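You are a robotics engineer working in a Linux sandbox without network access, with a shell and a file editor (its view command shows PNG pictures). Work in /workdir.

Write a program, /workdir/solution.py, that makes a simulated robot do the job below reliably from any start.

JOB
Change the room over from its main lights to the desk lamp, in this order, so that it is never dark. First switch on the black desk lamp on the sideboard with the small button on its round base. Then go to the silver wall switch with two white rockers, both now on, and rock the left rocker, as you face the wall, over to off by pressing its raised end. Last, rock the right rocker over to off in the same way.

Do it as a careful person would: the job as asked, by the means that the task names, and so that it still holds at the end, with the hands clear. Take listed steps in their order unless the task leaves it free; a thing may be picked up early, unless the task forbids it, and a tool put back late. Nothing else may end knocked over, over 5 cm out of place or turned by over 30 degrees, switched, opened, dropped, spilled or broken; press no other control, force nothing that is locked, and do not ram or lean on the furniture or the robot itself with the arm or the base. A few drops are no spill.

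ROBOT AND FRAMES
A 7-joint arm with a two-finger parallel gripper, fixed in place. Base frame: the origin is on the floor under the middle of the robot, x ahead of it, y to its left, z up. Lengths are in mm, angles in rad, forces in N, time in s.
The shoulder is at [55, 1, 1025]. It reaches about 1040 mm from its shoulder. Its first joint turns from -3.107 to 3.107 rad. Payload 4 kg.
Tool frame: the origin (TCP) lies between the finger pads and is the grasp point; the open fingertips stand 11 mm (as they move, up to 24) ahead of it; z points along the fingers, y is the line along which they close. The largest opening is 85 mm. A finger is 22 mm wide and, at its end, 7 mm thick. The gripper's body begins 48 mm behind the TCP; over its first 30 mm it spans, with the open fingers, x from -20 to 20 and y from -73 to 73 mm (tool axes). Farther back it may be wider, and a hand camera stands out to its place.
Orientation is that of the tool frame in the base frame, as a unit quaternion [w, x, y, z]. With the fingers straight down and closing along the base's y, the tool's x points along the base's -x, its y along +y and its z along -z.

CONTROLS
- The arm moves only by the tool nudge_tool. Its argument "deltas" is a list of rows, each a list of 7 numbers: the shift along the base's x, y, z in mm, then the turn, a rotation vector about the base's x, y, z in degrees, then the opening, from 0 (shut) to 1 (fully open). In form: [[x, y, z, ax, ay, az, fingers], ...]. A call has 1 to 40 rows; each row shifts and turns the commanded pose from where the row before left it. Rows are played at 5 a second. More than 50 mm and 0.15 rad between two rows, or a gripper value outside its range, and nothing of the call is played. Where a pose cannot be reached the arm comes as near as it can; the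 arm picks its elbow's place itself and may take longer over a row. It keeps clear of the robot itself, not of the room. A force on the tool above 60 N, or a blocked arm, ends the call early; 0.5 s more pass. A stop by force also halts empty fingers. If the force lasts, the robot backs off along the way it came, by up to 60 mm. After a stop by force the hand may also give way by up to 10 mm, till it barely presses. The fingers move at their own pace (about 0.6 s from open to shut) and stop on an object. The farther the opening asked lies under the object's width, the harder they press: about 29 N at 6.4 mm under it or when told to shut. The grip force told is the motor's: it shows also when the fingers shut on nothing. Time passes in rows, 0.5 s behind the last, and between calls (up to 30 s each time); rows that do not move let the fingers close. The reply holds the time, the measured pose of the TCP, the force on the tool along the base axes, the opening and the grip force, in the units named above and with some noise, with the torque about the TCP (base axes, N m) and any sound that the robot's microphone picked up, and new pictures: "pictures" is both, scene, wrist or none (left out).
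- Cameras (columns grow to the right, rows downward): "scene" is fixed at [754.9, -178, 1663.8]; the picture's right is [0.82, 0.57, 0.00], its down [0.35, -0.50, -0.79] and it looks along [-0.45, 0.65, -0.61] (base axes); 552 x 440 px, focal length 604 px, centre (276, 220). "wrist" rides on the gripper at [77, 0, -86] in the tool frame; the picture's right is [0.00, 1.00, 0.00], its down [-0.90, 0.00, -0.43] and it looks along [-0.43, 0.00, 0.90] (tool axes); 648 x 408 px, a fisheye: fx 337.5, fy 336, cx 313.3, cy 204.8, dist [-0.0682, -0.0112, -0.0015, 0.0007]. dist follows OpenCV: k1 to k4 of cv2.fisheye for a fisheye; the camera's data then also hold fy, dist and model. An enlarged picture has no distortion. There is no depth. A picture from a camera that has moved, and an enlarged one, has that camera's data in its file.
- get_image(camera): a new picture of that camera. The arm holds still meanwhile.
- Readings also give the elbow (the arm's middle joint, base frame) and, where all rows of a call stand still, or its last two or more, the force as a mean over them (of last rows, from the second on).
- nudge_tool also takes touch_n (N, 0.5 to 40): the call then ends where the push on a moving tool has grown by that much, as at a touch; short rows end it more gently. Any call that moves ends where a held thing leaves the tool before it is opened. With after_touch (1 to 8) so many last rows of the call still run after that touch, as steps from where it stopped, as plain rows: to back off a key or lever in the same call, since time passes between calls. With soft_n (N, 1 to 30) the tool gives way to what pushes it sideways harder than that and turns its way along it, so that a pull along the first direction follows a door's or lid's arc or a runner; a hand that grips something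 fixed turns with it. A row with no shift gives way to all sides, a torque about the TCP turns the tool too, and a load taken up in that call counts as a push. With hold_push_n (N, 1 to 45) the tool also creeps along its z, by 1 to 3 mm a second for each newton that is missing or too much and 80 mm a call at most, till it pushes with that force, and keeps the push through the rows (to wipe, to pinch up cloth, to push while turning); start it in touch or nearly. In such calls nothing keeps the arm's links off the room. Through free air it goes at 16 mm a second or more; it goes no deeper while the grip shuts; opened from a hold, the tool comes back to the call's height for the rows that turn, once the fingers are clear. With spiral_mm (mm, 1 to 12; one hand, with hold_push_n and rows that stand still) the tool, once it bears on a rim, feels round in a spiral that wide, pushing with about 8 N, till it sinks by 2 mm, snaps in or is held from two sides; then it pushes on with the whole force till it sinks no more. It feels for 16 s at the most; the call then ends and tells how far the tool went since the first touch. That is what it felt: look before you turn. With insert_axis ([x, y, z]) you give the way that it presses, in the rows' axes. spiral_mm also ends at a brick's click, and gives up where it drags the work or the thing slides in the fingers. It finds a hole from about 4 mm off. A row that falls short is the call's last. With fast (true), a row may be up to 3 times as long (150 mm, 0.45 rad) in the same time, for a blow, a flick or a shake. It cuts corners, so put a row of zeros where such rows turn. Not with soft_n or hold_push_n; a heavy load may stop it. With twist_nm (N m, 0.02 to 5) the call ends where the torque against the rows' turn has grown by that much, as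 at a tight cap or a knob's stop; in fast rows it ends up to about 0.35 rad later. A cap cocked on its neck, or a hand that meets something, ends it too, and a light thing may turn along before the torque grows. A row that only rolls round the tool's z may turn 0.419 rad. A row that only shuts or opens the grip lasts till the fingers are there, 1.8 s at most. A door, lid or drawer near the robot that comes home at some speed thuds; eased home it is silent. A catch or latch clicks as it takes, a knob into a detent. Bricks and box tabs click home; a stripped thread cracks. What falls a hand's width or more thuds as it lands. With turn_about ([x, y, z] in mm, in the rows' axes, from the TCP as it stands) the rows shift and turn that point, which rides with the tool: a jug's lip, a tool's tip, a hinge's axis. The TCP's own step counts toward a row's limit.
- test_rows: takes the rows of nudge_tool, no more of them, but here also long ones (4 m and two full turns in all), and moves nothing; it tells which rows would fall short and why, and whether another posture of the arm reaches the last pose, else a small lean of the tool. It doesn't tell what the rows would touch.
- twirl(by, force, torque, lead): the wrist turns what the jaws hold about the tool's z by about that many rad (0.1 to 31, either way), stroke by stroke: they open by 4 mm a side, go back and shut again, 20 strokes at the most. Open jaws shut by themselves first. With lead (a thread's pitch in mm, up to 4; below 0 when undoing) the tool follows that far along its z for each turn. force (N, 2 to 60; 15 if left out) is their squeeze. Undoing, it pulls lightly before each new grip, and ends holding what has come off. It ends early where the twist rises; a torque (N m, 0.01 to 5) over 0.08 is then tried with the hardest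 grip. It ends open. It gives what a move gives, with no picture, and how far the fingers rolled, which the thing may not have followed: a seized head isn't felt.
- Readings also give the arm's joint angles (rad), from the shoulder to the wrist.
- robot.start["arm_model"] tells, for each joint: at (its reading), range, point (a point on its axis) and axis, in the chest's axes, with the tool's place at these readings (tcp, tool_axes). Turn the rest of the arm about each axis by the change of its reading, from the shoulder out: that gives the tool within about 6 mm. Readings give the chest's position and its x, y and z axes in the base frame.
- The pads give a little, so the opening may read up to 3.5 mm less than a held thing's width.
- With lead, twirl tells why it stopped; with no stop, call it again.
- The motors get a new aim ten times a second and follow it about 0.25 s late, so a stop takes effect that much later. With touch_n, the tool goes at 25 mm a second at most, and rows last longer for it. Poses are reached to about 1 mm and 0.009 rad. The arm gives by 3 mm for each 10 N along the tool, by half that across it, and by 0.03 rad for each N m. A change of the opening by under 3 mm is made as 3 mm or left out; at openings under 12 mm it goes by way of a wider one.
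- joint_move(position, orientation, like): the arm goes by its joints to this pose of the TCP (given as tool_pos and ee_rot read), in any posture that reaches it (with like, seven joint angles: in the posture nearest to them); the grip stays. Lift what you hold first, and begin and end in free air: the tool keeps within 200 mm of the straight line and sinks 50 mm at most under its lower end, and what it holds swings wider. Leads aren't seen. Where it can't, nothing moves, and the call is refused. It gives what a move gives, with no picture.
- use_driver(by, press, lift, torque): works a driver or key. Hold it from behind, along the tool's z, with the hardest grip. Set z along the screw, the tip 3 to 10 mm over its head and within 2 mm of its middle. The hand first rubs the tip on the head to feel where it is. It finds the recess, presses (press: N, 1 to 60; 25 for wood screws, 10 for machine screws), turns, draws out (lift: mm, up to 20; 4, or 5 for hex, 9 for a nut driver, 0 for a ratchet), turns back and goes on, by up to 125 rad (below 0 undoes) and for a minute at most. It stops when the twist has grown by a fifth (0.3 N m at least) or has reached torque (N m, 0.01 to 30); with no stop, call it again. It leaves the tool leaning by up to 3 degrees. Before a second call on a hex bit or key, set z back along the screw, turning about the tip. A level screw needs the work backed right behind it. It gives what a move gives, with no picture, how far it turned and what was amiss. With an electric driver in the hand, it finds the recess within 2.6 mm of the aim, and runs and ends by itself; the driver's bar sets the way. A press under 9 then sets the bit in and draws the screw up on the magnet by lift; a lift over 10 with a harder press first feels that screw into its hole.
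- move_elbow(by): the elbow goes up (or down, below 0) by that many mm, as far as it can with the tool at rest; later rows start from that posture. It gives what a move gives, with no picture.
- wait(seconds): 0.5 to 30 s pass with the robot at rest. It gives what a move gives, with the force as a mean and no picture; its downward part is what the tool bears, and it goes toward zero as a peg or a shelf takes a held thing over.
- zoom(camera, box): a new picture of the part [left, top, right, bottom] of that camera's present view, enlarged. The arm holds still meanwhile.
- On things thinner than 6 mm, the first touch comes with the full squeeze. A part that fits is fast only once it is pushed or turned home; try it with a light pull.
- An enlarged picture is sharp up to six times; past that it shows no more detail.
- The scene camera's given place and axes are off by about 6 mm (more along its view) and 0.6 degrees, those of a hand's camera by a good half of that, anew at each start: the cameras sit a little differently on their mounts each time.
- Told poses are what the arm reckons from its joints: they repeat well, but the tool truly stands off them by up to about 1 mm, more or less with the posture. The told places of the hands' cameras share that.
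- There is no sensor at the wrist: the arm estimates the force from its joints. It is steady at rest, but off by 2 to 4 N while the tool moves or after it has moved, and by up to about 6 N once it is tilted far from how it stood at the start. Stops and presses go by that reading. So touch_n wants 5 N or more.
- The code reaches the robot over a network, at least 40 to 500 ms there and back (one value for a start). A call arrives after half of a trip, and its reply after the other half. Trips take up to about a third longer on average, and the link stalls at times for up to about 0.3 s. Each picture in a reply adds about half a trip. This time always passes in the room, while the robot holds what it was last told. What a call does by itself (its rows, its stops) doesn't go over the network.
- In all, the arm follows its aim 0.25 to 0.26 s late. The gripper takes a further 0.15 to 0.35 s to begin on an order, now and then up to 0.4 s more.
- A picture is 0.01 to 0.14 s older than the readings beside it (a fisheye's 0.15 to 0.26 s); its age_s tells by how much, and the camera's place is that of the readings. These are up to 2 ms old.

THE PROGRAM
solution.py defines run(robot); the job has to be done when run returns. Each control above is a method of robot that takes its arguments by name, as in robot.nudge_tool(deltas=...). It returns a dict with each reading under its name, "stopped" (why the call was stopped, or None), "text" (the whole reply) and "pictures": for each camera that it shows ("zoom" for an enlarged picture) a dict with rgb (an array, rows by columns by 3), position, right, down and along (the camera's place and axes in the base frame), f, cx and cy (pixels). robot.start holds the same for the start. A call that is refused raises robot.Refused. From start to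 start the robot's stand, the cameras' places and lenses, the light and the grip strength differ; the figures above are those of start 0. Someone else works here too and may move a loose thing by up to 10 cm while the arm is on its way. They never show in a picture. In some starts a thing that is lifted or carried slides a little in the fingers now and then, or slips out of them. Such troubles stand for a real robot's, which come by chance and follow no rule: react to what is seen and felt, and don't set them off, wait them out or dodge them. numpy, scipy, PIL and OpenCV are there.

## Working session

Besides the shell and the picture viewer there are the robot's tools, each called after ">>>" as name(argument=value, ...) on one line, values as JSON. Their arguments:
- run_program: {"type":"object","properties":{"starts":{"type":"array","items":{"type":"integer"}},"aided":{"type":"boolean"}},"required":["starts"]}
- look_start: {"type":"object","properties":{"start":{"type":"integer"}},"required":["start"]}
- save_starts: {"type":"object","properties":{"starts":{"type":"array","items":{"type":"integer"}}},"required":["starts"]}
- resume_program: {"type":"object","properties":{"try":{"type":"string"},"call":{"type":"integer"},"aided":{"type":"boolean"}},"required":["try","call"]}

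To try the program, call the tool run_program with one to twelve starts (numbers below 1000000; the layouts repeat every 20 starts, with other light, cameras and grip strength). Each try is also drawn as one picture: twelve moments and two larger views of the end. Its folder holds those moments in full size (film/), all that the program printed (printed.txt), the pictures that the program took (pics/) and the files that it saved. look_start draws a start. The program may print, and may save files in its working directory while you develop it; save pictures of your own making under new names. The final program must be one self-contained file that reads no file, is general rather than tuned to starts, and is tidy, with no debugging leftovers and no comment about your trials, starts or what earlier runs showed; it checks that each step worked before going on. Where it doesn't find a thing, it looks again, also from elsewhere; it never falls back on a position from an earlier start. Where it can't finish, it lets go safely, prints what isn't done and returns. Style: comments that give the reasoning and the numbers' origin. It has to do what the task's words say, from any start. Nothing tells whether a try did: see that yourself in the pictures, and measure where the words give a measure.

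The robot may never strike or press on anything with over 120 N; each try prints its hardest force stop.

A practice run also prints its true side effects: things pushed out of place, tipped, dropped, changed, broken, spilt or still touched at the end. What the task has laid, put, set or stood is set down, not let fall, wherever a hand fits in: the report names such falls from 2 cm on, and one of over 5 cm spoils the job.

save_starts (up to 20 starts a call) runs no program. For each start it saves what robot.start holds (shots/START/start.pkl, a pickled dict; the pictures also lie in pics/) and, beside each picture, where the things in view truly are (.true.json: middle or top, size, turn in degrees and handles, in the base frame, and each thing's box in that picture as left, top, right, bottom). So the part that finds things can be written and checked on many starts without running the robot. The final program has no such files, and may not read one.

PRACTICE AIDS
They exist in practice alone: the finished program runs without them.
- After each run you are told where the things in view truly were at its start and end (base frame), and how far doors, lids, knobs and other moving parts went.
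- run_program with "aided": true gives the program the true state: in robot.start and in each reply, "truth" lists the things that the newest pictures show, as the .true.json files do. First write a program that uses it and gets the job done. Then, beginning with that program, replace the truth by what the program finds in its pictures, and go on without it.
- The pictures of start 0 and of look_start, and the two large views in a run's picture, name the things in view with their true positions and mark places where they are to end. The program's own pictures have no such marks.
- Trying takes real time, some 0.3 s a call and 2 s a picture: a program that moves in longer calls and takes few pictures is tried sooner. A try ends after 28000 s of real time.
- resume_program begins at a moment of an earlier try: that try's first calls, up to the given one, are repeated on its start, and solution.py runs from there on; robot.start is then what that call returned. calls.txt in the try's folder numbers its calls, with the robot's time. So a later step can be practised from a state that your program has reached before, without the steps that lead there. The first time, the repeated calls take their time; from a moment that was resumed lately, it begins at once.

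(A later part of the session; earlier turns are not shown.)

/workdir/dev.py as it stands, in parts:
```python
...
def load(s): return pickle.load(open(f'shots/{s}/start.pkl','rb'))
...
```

View /workdir/v/a.png

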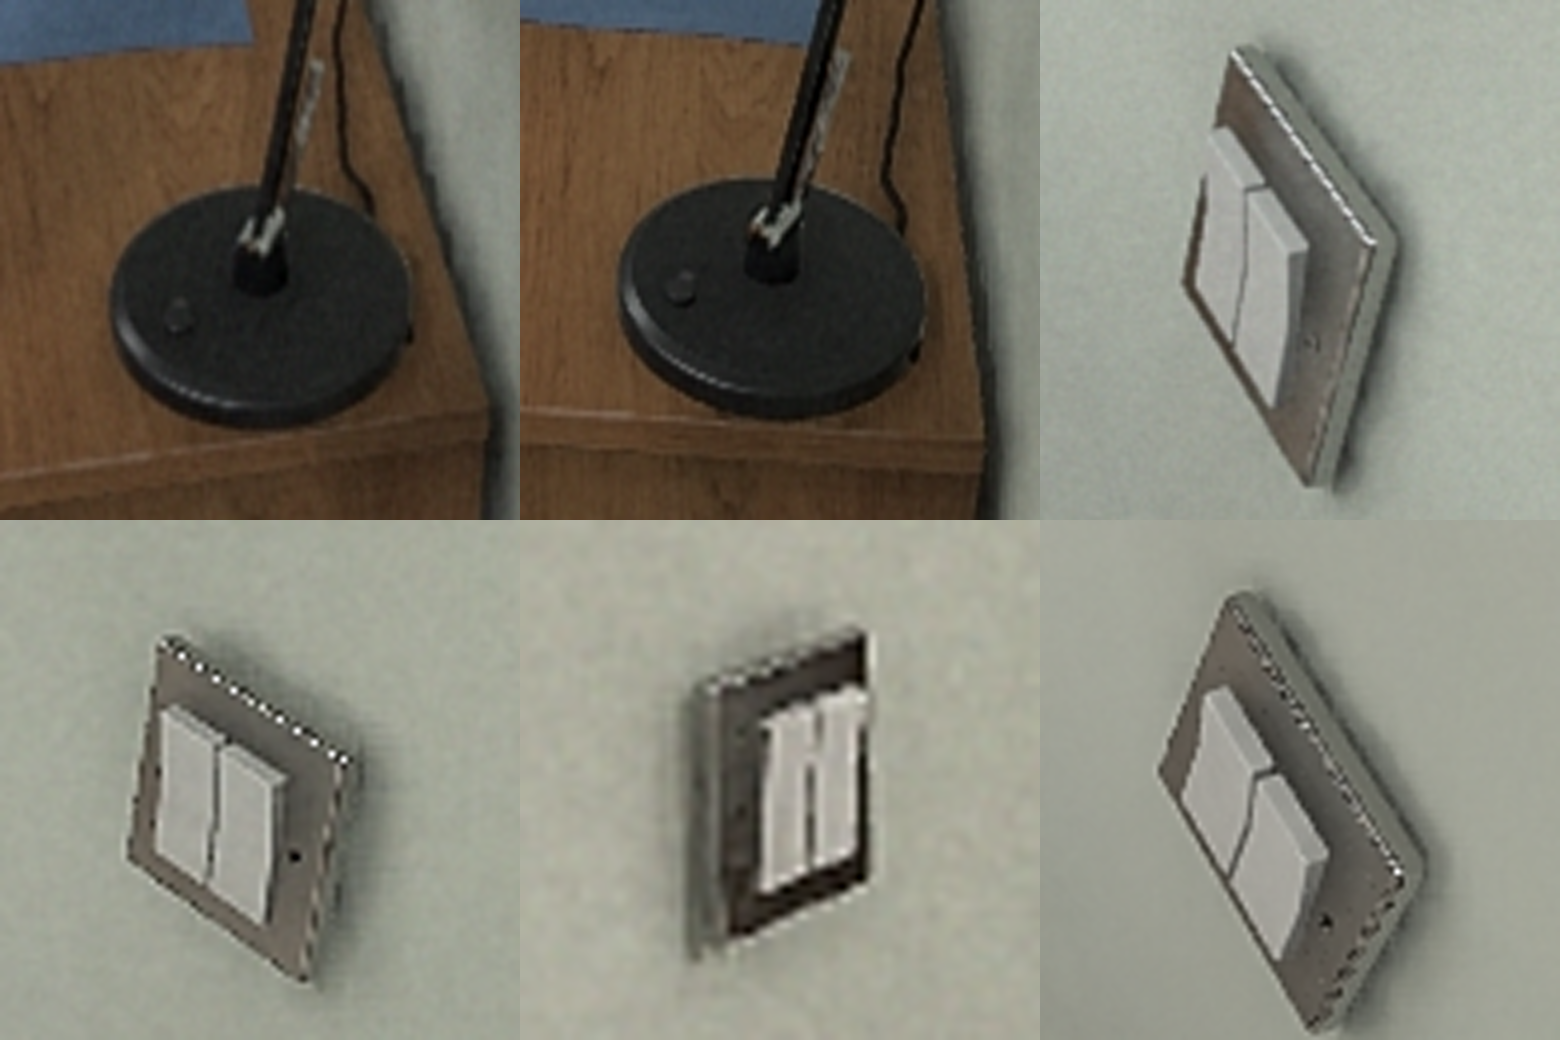

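```bash
cd /workdir; cat > solution.py <<'E'
import numpy as np, pickle
from scipy.spatial.transform import Rotation as Rot
np.set_printoptions(precision=2,suppress=True,linewidth=200)
Z=np.array([0,0,1.])
def frame(az,pitch):
    z=np.array([np.cos(az)*np.cos(pitch),np.sin(az)*np.cos(pitch),-np.sin(pitch)])
    y=np.array([np.sin(az),-np.cos(az),0])
    return np.column_stack([np.cross(y,z),y,z])
def quat(R):
    q=Rot.from_matrix(R).as_quat();return [q[3],*q[:3]]
class A:
    def __init__(s,r):
        s.r=r;s.last=r.start;s.grip=1;s.log=[]
    def note(s,tag,o):
        s.last=o;print(tag,'|',o['text'].replace('\n','; '))
        return o
    def pose(s):
        q=s.last['ee_rot'];return np.array(s.last['tool_pos']),Rot.from_quat([*q[1:],q[0]]).as_matrix()
    def go(s,p,R,tag='',**k):
        p0,R0=s.pose();d=p-p0;w=Rot.from_matrix(R@R0.T).as_rotvec()
        n=int(max(np.linalg.norm(d)/35,np.linalg.norm(w)/0.11))+1
        rows=[[*(d/n),*np.degrees(w/n),s.grip]]*n
        return s.note(tag,s.r.nudge_tool(deltas=[[float(x) for x in r] for r in rows],**k))
    def pic(s,tag,c='wrist'):
        o=s.r.get_image(camera=c);s.log.append((tag,o['pictures'][c]));s.last=o
    def zoom(s,tag,box,c='wrist'):
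        o=s.r.zoom(camera=c,box=box);s.log.append((tag,o['pictures']['zoom']));print({k:v for k,v in o['pictures']['zoom'].items() if k!='rgb'},o['pictures']['zoom']['rgb'].shape)
def run(robot):
    a=A(robot);T={t['name']:t for t in robot.start['truth']}
    B=np.array(T['desk lamp switch']['handles'][0]);S=np.array(T['light switch rocker']['centre'])
    sh=np.array([60,0,0.]);r=np.radians
    def polar(az,rad,z): return sh+[rad*np.cos(az),rad*np.sin(az),z]
    try:
        a.note('jm',robot.joint_move(position=polar(0,400,1330).tolist(),orientation=quat(frame(0,0)),like=[0,-0.6,0,2.2,0,0,0]))
    except robot.Refused as e: print('refused',e);return
    a.pic('s0');a.pic('sc','scene')
    a.go(polar(r(40),400,1330),frame(r(40),0),'s40');a.pic('s40')
    a.go(polar(r(80),400,1230),frame(r(80),r(20)),'s80');a.pic('s80')
    az=r(80);R=frame(az,r(50))
    h=np.array([np.cos(az),np.sin(az),0])
    a.go(B-h*130+Z*160,R,'pre');a.pic('pre');a.pic('sc','scene')
    a.go(B-h*40+Z*80,R,'pre2');a.pic('pre2');a.zoom('z',[220,100,420,300])
    a.grip=0
    a.go(B+Z*45,R,'over');a.note('w',robot.wait(seconds=1));a.pic('over');a.pic('sc','scene')
    pickle.dump(a.log,open('log.pkl','wb'))
E
```

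```text
(no output)
```

>>> run_program(starts=[0], aided=true)

```text
start 0: the program crashed; ended at 9 s after 3 calls; force stops 0; side effects: none; picture: runs/002_start0/film.png
truly, at the start (base frame, mm): desk lamp switch middle [117.0, 631.0, 822.0], slid to -0.0 (shut 0.0, open 2.0); light switch rocker middle [615.0, 351.0, 1243.0], turned to 7.0 degrees (shut -7.0, open 7.0); second light switch rocker middle [634.0, 332.0, 1243.0], turned to 7.0 degrees (shut -7.0, open 7.0)
truly, at the end (base frame, mm): desk lamp switch middle [117.0, 631.0, 822.0], slid to -0.0 (shut 0.0, open 2.0); light switch rocker middle [615.0, 351.0, 1243.0], turned to 7.0 degrees (shut -7.0, open 7.0); second light switch rocker middle [634.0, 332.0, 1243.0], turned to 7.0 degrees (shut -7.0, open 7.0)
truly, parts that move: desk lamp switch slides from 0 (shut) to 2 (open) mm: -0 at the start, -0 to -0 on the way, -0 at the end; light switch rocker turns from -7 (shut) to 7 (open) degrees: 7 at the start, 7 to 7 on the way, 7 at the end; second light switch rocker turns from -7 (shut) to 7 (open) degrees: 7 at the start, 7 to 7 on the way, 7 at the end
jm | t: 8.7; tool_pos: [460.1, -0.2, 1329.6]; ee_rot: [-0.001, 0.708, -0.001, 0.706]; wrist_force: [2.2, -1.7, -4.8]; moment: [-0.24, -0.57, 0.24]; finger_gap: 85.2; grasp_force: 0.0; joint angles: [0.003, -0.548, 0.005, 2.288, -0.003, -0.166, 0.003]; elbow: [-158.9, -6.2, 1384.2]; chest position: [0.1, -0.1, 1025.0]; chest axes: [[1.0, 0.0, 0.0], [0.0, 1.0, 0.0], [0.0, 0.0, 1.0]]
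Traceback (most recent call last):
  File "solution.py", line 37, in run
    a.go(polar(r(40),400,1330),frame(r(40),0),'s40');a.pic('s40')
    ~~~~^^^^^^^^^^^^^^^^^^^^^^^^^^^^^^^^^^^^^^^^^^^^
  File "solution.py", line 20, in go
    p0,R0=s.pose();d=p-p0;w=Rot.from_matrix(R@R0.T).as_rotvec()
          ~~~~~~^^
  File "solution.py", line 18, in pose
    q=s.last['ee_rot'];return np.array(s.last['tool_pos']),Rot.from_quat([*q[1:],q[0]]).as_matrix()
      ~~~~~~^^^^^^^^^^
KeyError: 'ee_rot'
```

```bash
cd /workdir; sed -i "s/;s.last=o$//" solution.py; grep -n "def pic" -A1 solution.py; grep -n "s.last=o" solution.py
```

```text
24:    def pic(s,tag,c='wrist'):
25-        o=s.r.get_image(camera=c);s.log.append((tag,o['pictures'][c]))
15:        s.last=o;print(tag,'|',o['text'].replace('\n','; '))
```

>>> run_program(starts=[0], aided=true)

```text
start 0: the program ran to its end; ended at 25 s after 17 calls; force stops 0; side effects: none; picture: runs/003_start0/film.png
truly, at the start (base frame, mm): desk lamp switch middle [117.0, 631.0, 822.0], slid to -0.0 (shut 0.0, open 2.0); light switch rocker middle [615.0, 351.0, 1243.0], turned to 7.0 degrees (shut -7.0, open 7.0); second light switch rocker middle [634.0, 332.0, 1243.0], turned to 7.0 degrees (shut -7.0, open 7.0)
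truly, at the end (base frame, mm): desk lamp switch middle [117.0, 631.0, 822.0], slid to -0.0 (shut 0.0, open 2.0); light switch rocker middle [615.0, 351.0, 1243.0], turned to 7.0 degrees (shut -7.0, open 7.0); second light switch rocker middle [634.0, 332.0, 1243.0], turned to 7.0 degrees (shut -7.0, open 7.0); desk lamp middle [35.0, 657.0, 1028.0], turned -75.0 degrees; desk lamp cord middle [103.0, 829.0, 817.0]; desk lamp plug middle [55.0, 918.0, 930.0], turned -45.0 degrees
truly, parts that move: desk lamp switch slides from 0 (shut) to 2 (open) mm: -0 at the start, -0 to -0 on the way, -0 at the end; light switch rocker turns from -7 (shut) to 7 (open) degrees: 7 at the start, 7 to 7 on the way, 7 at the end; second light switch rocker turns from -7 (shut) to 7 (open) degrees: 7 at the start, 7 to 7 on the way, 7 at the end
 position: [0.1, -0.1, 1025.0]; chest axes: [[1.0, 0.0, 0.0], [0.0, 1.0, 0.0], [0.0, 0.0, 1.0]]
s80 | t: 14.4; tool_pos: [129.3, 394.0, 1230.5]; ee_rot: [-0.367, 0.626, 0.529, 0.439]; wrist_force: [1.1, 0.1, -2.7]; moment: [0.24, 0.02, 0.36]; finger_gap: 85.2; grasp_force: 0.0; joint angles: [1.424, -0.494, 0.019, 2.251, 0.075, 0.164, -0.063]; elbow: [35.9, -197.8, 1395.1]; joints allow a turn about the tool's z of: [4.363, -4.363]; chest position: [0.1, -0.1, 1025.0]; chest axes: [[1.0, 0.0, 0.0], [0.0, 1.0, 0.0], [0.0, 0.0, 1.0]]
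pre | t: 18.2; tool_pos: [94.4, 501.9, 985.1]; ee_rot: [-0.222, 0.721, 0.603, 0.26]; wrist_force: [0.5, 0.8, -0.7]; moment: [-0.09, -0.06, 0.24]; finger_gap: 85.2; grasp_force: 0.1; joint angles: [0.888, 0.281, -0.817, 2.122, 1.264, 0.356, -1.337]; elbow: [137.1, 82.9, 1429.9]; joints allow a turn about the tool's z of: [2.269, -4.538]; chest position: [0.1, -0.1, 1025.0]; chest axes: [[1.0, 0.0, 0.0], [0.0, 1.0, 0.0], [0.0, 0.0, 1.0]]
pre2 | t: 20.1; tool_pos: [109.9, 592.1, 905.6]; ee_rot: [-0.22, 0.72, 0.604, 0.263]; wrist_force: [-0.2, 0.7, -1.8]; moment: [-0.15, 0.01, 0.04]; finger_gap: 85.2; grasp_force: 0.0; joint angles: [1.089, 0.607, -0.632, 1.962, 1.758, 0.419, -1.719]; elbow: [176.0, 207.1, 1372.9]; joints allow a turn about the tool's z of: [1.396, -6.109]; chest position: [0.1, -0.1, 1025.0]; chest axes: [[1.0, 0.0, 0.0], [0.0, 1.0, 0.0], [0.0, 0.0, 1.0]]
{'position': array([ 110.6,  594.5, 1020.7]), 'right': array([ 0.98, -0.18, -0.  ]), 'down': array([-0.17, -0.95, -0.25]), 'along': array([ 0.04,  0.25, -0.97]), 'f': 1003.7, 'cx': 300.6, 'cy': 340.6, 'age_s': 0.18} (648, 648, 3)
over | t: 22.7; tool_pos: [117.0, 630.7, 870.0]; ee_rot: [-0.22, 0.72, 0.603, 0.264]; wrist_force: [1.3, 0.3, -2.6]; moment: [0.01, 0.14, 0.16]; finger_gap: 0.0; grasp_force: 23.2; joint angles: [1.114, 0.742, -0.613, 1.864, 1.857, 0.445, -1.759]; elbow: [190.2, 250.0, 1337.0]; joints allow a turn about the tool's z of: [1.396, -6.109]; chest position: [0.1, -0.1, 1025.0]; chest axes: [[1.0, 0.0, 0.0], [0.0, 1.0, 0.0], [0.0, 0.0, 1.0]]
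w | t: 24.3; tool_pos: [117.1, 630.7, 870.0]; ee_rot: [-0.22, 0.72, 0.603, 0.264]; wrist_force: [1.3, 0.3, -2.6]; mean force: [1.31, 0.28, -2.72]; moment: [0.01, 0.12, 0.13]; finger_gap: 0.0; grasp_force: 23.2; joint angles: [1.114, 0.742, -0.613, 1.864, 1.857, 0.445, -1.759]; elbow: [190.2, 250.0, 1337.0]; chest position: [0.1, -0.1, 1025.0]; chest axes: [[1.0, 0.0, 0.0], [0.0, 1.0, 0.0], [0.0, 0.0, 1.0]]
```

```bash
cd /workdir; ls -R runs/003_start0 | head -60; cat runs/003_start0/calls.txt | cut -c1-200; cat > sheet.py <<'E'
import sys,pickle,numpy as np,cv2
def sheet(ims,out,cols=3,w=648,h=440):
    cells=[]
    for tag,im in ims:
        im=im[:,:,::-1] if im.ndim==3 else cv2.cvtColor(im,cv2.COLOR_GRAY2BGR)
        k=min(w/im.shape[1],h/im.shape[0]);im=cv2.resize(im,None,fx=k,fy=k,interpolation=cv2.INTER_AREA if k<1 else cv2.INTER_CUBIC)
        c=np.zeros((h,w,3),np.uint8);c[:im.shape[0],:im.shape[1]]=im[:h,:w]
        cv2.putText(c,str(tag),(5,20),0,0.6,(0,255,255),2);cells.append(c)
    while len(cells)%cols: cells.append(cells[0]*0)
    cv2.imwrite(out,np.vstack([np.hstack(cells[i:i+cols]) for i in range(0,len(cells),cols)]))
if __name__=='__main__':
    L=pickle.load(open(sys.argv[1],'rb'))
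    sheet([(t,p['rgb']) for t,p in L],'v/a.jpg')
E
python3 sheet.py runs/003_start0/log.pkl
```

```text
runs/003_start0:
calls.txt
film
film.png
log.pkl
pics
printed.txt
solution.py

runs/003_start0/film:
00_0s.png
01_9s.png
02_9s.png
03_9s.png
04_14s.png
05_14s.png
06_19s.png
07_19s.png
08_24s.png
09_25s.png
10_25s.png
11_25s.png

runs/003_start0/pics:
000_scene.json
000_scene.png
000_wrist.json
000_wrist.png
003_wrist.json
003_wrist.png
004_scene.json
004_scene.png
006_wrist.json
006_wrist.png
009_wrist.json
009_wrist.png
011_wrist.json
011_wrist.png
012_scene.json
012_scene.png
014_wrist.json
014_wrist.png
015_zoom.json
015_zoom.png
019_wrist.json
019_wrist.png
020_scene.json
020_scene.png
1 8.6 s joint_move
2 8.8 s get_image
3 9.1 s get_image
4 11.6 s nudge_tool
5 11.7 s get_image
6 14.4 s nudge_tool
7 14.6 s get_image
8 18.2 s nudge_tool
9 18.3 s get_image
10 18.6 s get_image
11 20.1 s nudge_tool
12 20.3 s get_image
13 20.6 s zoom
14 22.7 s nudge_tool
15 24.3 s wait
16 24.5 s get_image
17 24.8 s get_image
```

View /workdir/v/a.jpg

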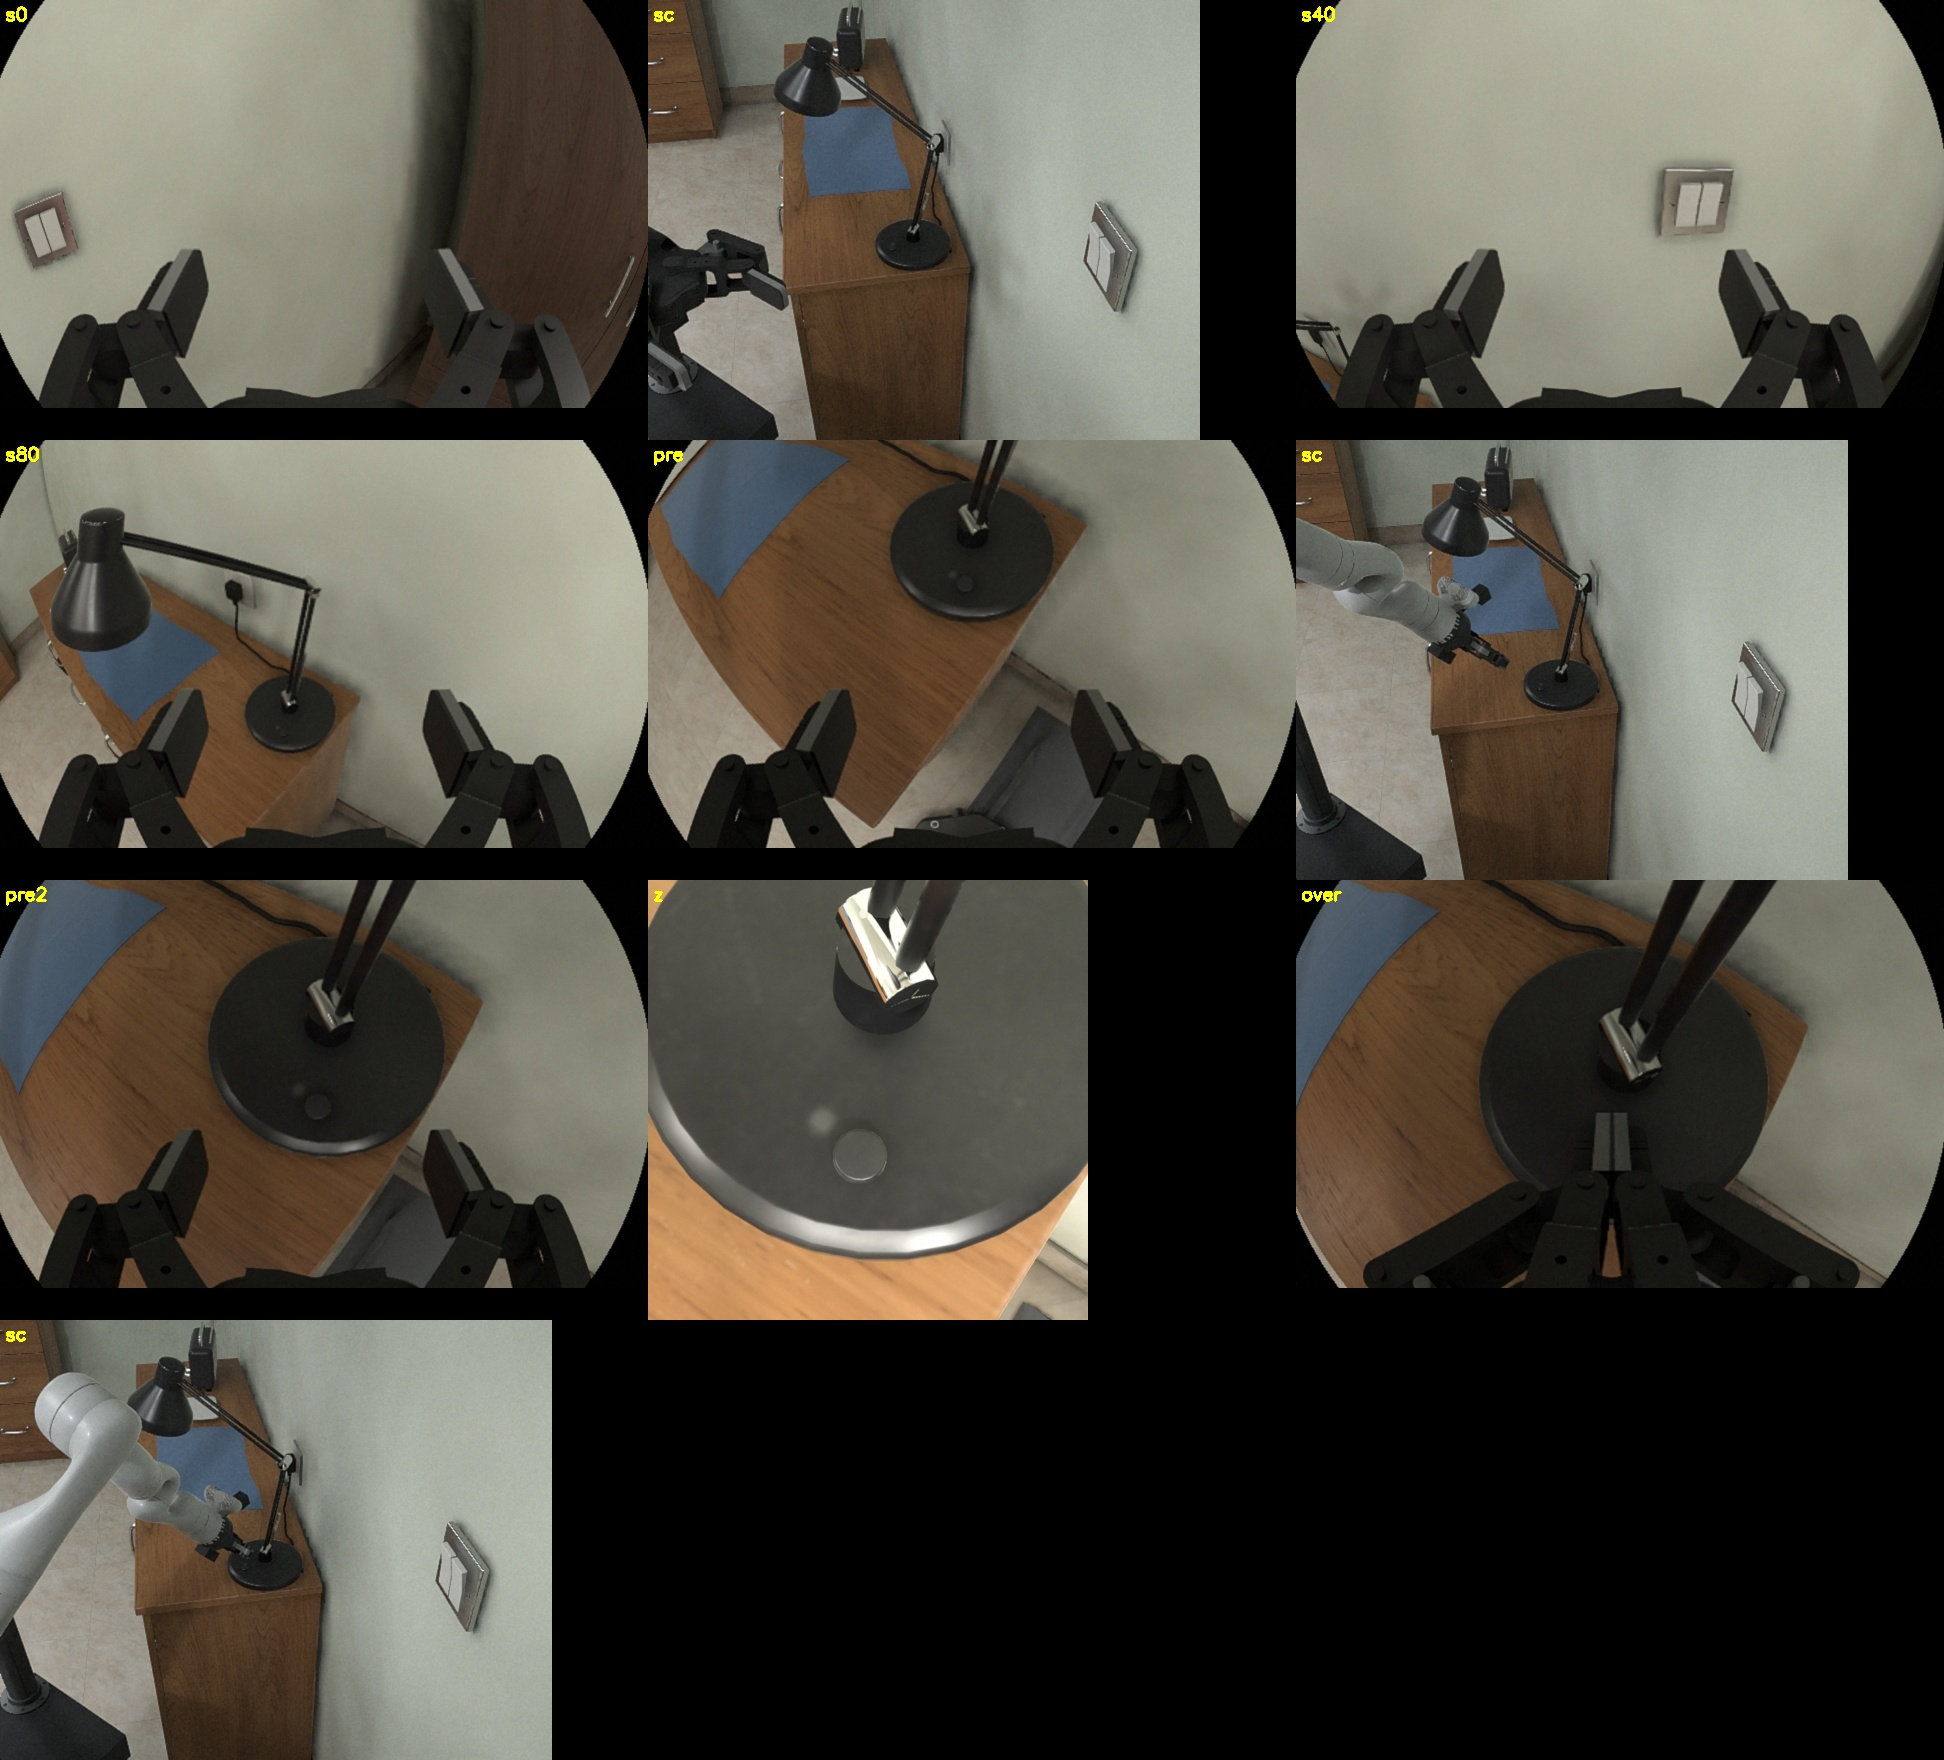

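```bash
cd /workdir; python3 - <<'E'
s=open('solution.py').read()
s=s[:s.index("def run(robot)")]
s=s.replace("print(tag,'|',o['text'].replace('\\n','; '))","print(tag,'|','; '.join(l for l in o['text'].split('\\n') if not l.startswith(('chest','ee_rot','moment','elbow','grasp','finger','joints allow'))),[k for k in o if k not in s.r.start and k not in ('joints allow a turn about the tool\\'s z of','mean force')])")
s+='''
def run(robot):
    a=A(robot);T={t['name']:t for t in robot.start['truth']}
    B=np.array(T['desk lamp switch']['handles'][0]);S=np.array(T['light switch rocker']['centre'])
    sh=np.array([60,0,0.]);r=np.radians
    def polar(az,rad,z): return sh+[rad*np.cos(az),rad*np.sin(az),z]
    a.note('jm',robot.joint_move(position=polar(r(60),400,1230).tolist(),orientation=quat(frame(r(60),r(20))),like=[r(60),-0.5,0,2.25,0,0.16,0]))
    az=r(85);R=frame(az,r(50))
    h=np.array([np.cos(az),np.sin(az),0])
    a.go(B-h*130+Z*160,R,'pre');a.pic('pre');a.pic('sc','scene')
    a.grip=0
    tip=R@[-11,0,24]
    a.go(B-tip+Z*15,R,'over');a.note('w',robot.wait(seconds=1))
    o=a.note('touch',robot.nudge_tool(deltas=[[0,0,-1,0,0,0,0]]*22,touch_n=8))
    print('tip',a.pose()[0]+a.pose()[1]@[-11,0,24])
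    a.note('w',robot.wait(seconds=0.5))
    a.pic('pressed');a.pic('sc','scene')
    a.go(B-tip+Z*20,R,'up')
    a.grip=1
    a.go(B-h*130+Z*160,R,'pre');a.pic('pre');a.pic('sc','scene')
    a.go(polar(r(70),400,1230),frame(r(70),r(15)),'back');a.pic('back')
    w=np.array([.7071,.7071,0]);u=np.array([.7071,-.7071,0])
    R=frame(r(45),r(10))
    a.go(S-w*150+Z*20,R,'sw');a.pic('sw');a.zoom('z',[220,100,420,300])
    a.grip=0
    for k in range(2):
        P=S+u*27*k+Z*19
        tip=R@[11,0,24]
        a.go(P-w*25-R@[0,0,24],R,'near');a.note('w',robot.wait(seconds=1))
        o=a.note('touch',robot.nudge_tool(deltas=[[.7071,.7071,0,0,0,0,0]]*30,touch_n=8))
        print('tip',(a.pose()[0]+a.pose()[1]@[0,0,24]-S)@w)
        a.note('w',robot.wait(seconds=0.5))
        a.go(P-w*25-R@[0,0,24],R,'out')
        a.go(S-w*150+Z*20,R,'sw');a.pic('sw');a.zoom('z',[220,60,420,260]);a.pic('sc','scene')
    pickle.dump(a.log,open('log.pkl','wb'))
'''
open('solution.py','w').write(s)
E
```

```text
(no output)
```

>>> run_program(starts=[0], aided=true)

```text
start 0: the program ran to its end; ended at 60 s after 37 calls; force stops 0; side effects: none; picture: runs/004_start0/film.png
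truly, at the start (base frame, mm): desk lamp switch middle [117.0, 631.0, 822.0], slid to -0.0 (shut 0.0, open 2.0); light switch rocker middle [615.0, 351.0, 1243.0], turned to 7.0 degrees (shut -7.0, open 7.0); second light switch rocker middle [634.0, 332.0, 1243.0], turned to 7.0 degrees (shut -7.0, open 7.0)
truly, at the end (base frame, mm): desk lamp switch middle [117.0, 631.0, 822.0], slid to -0.0 (shut 0.0, open 2.0); light switch rocker middle [615.0, 351.0, 1243.0], turned to -7.0 degrees (shut -7.0, open 7.0); second light switch rocker middle [634.0, 332.0, 1243.0], turned to -7.0 degrees (shut -7.0, open 7.0)
truly, parts that move: desk lamp switch slides from 0 (shut) to 2 (open) mm: -0 at the start, -0 to 2 on the way, -0 at the end; light switch rocker turns from -7 (shut) to 7 (open) degrees: 7 at the start, -7 to 7 on the way, -7 at the end; second light switch rocker turns from -7 (shut) to 7 (open) degrees: 7 at the start, -7 to 7 on the way, -7 at the end
8, -0.433] []
touch | t: 42.2; tool_pos: [598.8, 333.9, 1265.7]; wrist_force: [-1.7, -1.9, -2.7]; joint angles: [2.382, -0.328, 1.78, 1.866, 0.757, -0.182, -0.398]; heard: click; stopped in row 29: the force on the tool changed by as much as was asked; the commanded pose now lies on the row's line, as far along as the tool got ['heard', 'stopped in row 29']
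tip 0.07164807425630237
w | t: 43.3; tool_pos: [598.4, 334.2, 1265.8]; wrist_force: [0.0, -0.4, -2.7]; mean force: [-0.3, -0.6, -2.78]; joint angles: [2.382, -0.325, 1.78, 1.866, 0.756, -0.182, -0.4] []
out | t: 44.4; tool_pos: [580.7, 317.3, 1265.9]; wrist_force: [1.8, 0.4, -3.8]; joint angles: [2.203, -0.311, 1.627, 1.932, 0.775, -0.208, -0.421] []
sw | t: 45.7; tool_pos: [509.0, 244.9, 1263.1]; wrist_force: [1.6, 0.2, -3.6]; joint angles: [1.592, -0.442, 1.037, 2.136, 0.796, -0.147, -0.387] []
{'position': array([ 458.4,  193.4, 1353.3]), 'right': array([ 0.71, -0.71, -0.  ]), 'down': array([-0.41, -0.41, -0.82]), 'along': array([ 0.58,  0.58, -0.58]), 'f': 966.9, 'cx': 300.1, 'cy': 477.0, 'age_s': 0.189} (648, 648, 3)
near | t: 47.7; tool_pos: [600.1, 298.0, 1266.7]; wrist_force: [0.8, 0.4, -2.9]; joint angles: [2.204, -0.415, 1.602, 1.888, 0.827, -0.134, -0.384] []
w | t: 49.4; tool_pos: [599.9, 297.6, 1266.5]; wrist_force: [1.3, 1.2, -2.1]; mean force: [1.35, 1.18, -2.31]; joint angles: [2.203, -0.41, 1.604, 1.89, 0.824, -0.138, -0.384] []
touch | t: 55.8; tool_pos: [617.4, 315.2, 1265.6]; wrist_force: [0.2, -0.1, -3.0]; joint angles: [2.351, -0.412, 1.738, 1.833, 0.801, -0.14, -0.367]; heard: click; stopped in row 29: the force on the tool changed by as much as was asked; the commanded pose now lies on the row's line, as far along as the tool got ['heard', 'stopped in row 29']
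tip 0.005839717700548848
w | t: 57.0; tool_pos: [617.4, 315.2, 1265.6]; wrist_force: [0.0, 0.0, -3.1]; mean force: [0.17, -0.1, -2.99]; joint angles: [2.351, -0.412, 1.738, 1.833, 0.801, -0.14, -0.367] []
out | t: 57.8; tool_pos: [600.2, 297.9, 1266.8]; wrist_force: [2.1, 0.9, -4.3]; joint angles: [2.203, -0.407, 1.606, 1.89, 0.817, -0.136, -0.372] []
sw | t: 59.3; tool_pos: [509.1, 245.2, 1263.0]; wrist_force: [2.9, 1.5, -3.9]; joint angles: [1.609, -0.452, 1.045, 2.133, 0.782, -0.138, -0.365] []
{'position': array([ 458.8,  193.3, 1353.2]), 'right': array([ 0.71, -0.7 , -0.  ]), 'down': array([-0.41, -0.41, -0.82]), 'along': array([ 0.57,  0.58, -0.58]), 'f': 966.9, 'cx': 300.1, 'cy': 477.0, 'age_s': 0.197} (648, 648, 3)
```

```bash
cd /workdir; cut -c1-420 runs/004_start0/printed.txt | head -22; python3 sheet.py runs/004_start0/log.pkl; python3 -c "
import pickle,sheet
L=pickle.load(open('runs/004_start0/log.pkl','rb'))
sheet.sheet([(t,p['rgb']) for t,p in L],'v/a.jpg',cols=4,w=500,h=400)"
```

```text
jm | t: 9.2; tool_pos: [260.4, 346.2, 1229.9]; wrist_force: [0.6, 1.3, -2.6]; joint angles: [1.058, -0.494, 0.009, 2.253, 0.038, 0.162, -0.037] []
pre | t: 12.3; tool_pos: [105.1, 501.5, 984.8]; wrist_force: [0.6, 0.3, -0.4]; joint angles: [1.087, 0.213, -0.45, 2.138, 0.733, 0.143, -0.7] []
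over | t: 15.0; tool_pos: [116.3, 623.5, 865.3]; wrist_force: [0.1, 0.2, -1.8]; joint angles: [1.627, 0.642, 0.216, 1.911, 0.871, -0.155, -0.923] []
w | t: 16.7; tool_pos: [116.4, 623.5, 865.3]; wrist_force: [0.2, 0.0, -1.8]; mean force: [0.15, 0.1, -1.68]; joint angles: [1.625, 0.642, 0.215, 1.911, 0.871, -0.155, -0.923] []
touch | t: 21.8; tool_pos: [116.5, 624.1, 847.0]; wrist_force: [-0.8, -1.2, 5.9]; joint angles: [1.679, 0.689, 0.293, 1.923, 0.808, -0.227, -0.888]; heard: click ['heard']
tip [117.11 631.06 821.54]
w | t: 22.9; tool_pos: [116.5, 624.1, 847.0]; wrist_force: [-0.6, -1.3, 5.8]; mean force: [-0.71, -1.21, 5.85]; joint angles: [1.679, 0.689, 0.293, 1.923, 0.808, -0.227, -0.888] []
up | t: 24.3; tool_pos: [117.1, 623.3, 866.1]; wrist_force: [0.4, 0.4, -2.1]; joint angles: [1.618, 0.639, 0.206, 1.909, 0.862, -0.148, -0.909] []
pre | t: 26.0; tool_pos: [105.6, 501.1, 986.7]; wrist_force: [-0.6, 1.3, -1.7]; joint angles: [1.143, 0.202, -0.386, 2.138, 0.656, 0.138, -0.632] []
back | t: 29.2; tool_pos: [195.4, 376.2, 1229.0]; wrist_force: [0.8, 1.8, -3.1]; joint angles: [1.222, -0.499, -0.003, 2.335, 0.527, 0.007, -0.532] []
sw | t: 32.1; tool_pos: [509.5, 245.6, 1263.6]; wrist_force: [0.7, 0.3, -4.2]; joint angles: [1.614, -0.454, 1.044, 2.133, 0.728, -0.134, -0.305] []
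{'position': array([ 458.1,  194.3, 1353.2]), 'right': array([ 0.71, -0.71,  0.  ]), 'down': array([-0.41, -0.41, -0.82]), 'along': array([ 0.58,  0.57, -0.58]), 'f': 1003.7, 'cx': 300.6, 'cy': 340.6, 'age_s': 0.194} (648, 648, 3)
near | t: 33.9; tool_pos: [580.3, 317.5, 1266.4]; wrist_force: [0.5, -0.7, -3.7]; joint angles: [2.199, -0.319, 1.611, 1.923, 0.792, -0.185, -0.433] []
w | t: 35.6; tool_pos: [580.2, 317.1, 1266.1]; wrist_force: [0.8, -0.5, -4.1]; mean force: [0.62, -0.4, -4.17]; joint angles: [2.197, -0.318, 1.613, 1.925, 0.789, -0.188, -0.433] []
touch | t: 42.2; tool_pos: [598.8, 333.9, 1265.7]; wrist_force: [-1.7, -1.9, -2.7]; joint angles: [2.382, -0.328, 1.78, 1.866, 0.757, -0.182, -0.398]; heard: click; stopped in row 29: the force on the tool changed by as much as was asked; the commanded pose now lies on the row's line, as far along as the tool got ['heard', 'stopped in row 29']
tip 0.07164807425630237
w | t: 43.3; tool_pos: [598.4, 334.2, 1265.8]; wrist_force: [0.0, -0.4, -2.7]; mean force: [-0.3, -0.6, -2.78]; joint angles: [2.382, -0.325, 1.78, 1.866, 0.756, -0.182, -0.4] []
out | t: 44.4; tool_pos: [580.7, 317.3, 1265.9]; wrist_force: [1.8, 0.4, -3.8]; joint angles: [2.203, -0.311, 1.627, 1.932, 0.775, -0.208, -0.421] []
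sw | t: 45.7; tool_pos: [509.0, 244.9, 1263.1]; wrist_force: [1.6, 0.2, -3.6]; joint angles: [1.592, -0.442, 1.037, 2.136, 0.796, -0.147, -0.387] []
{'position': array([ 458.4,  193.4, 1353.3]), 'right': array([ 0.71, -0.71, -0.  ]), 'down': array([-0.41, -0.41, -0.82]), 'along': array([ 0.58,  0.58, -0.58]), 'f': 966.9, 'cx': 300.1, 'cy': 477.0, 'age_s': 0.189} (648, 648, 3)
near | t: 47.7; tool_pos: [600.1, 298.0, 1266.7]; wrist_force: [0.8, 0.4, -2.9]; joint angles: [2.204, -0.415, 1.602, 1.888, 0.827, -0.134, -0.384] []
w | t: 49.4; tool_pos: [599.9, 297.6, 1266.5]; wrist_force: [1.3, 1.2, -2.1]; mean force: [1.35, 1.18, -2.31]; joint angles: [2.203, -0.41, 1.604, 1.89, 0.824, -0.138, -0.384] []
```

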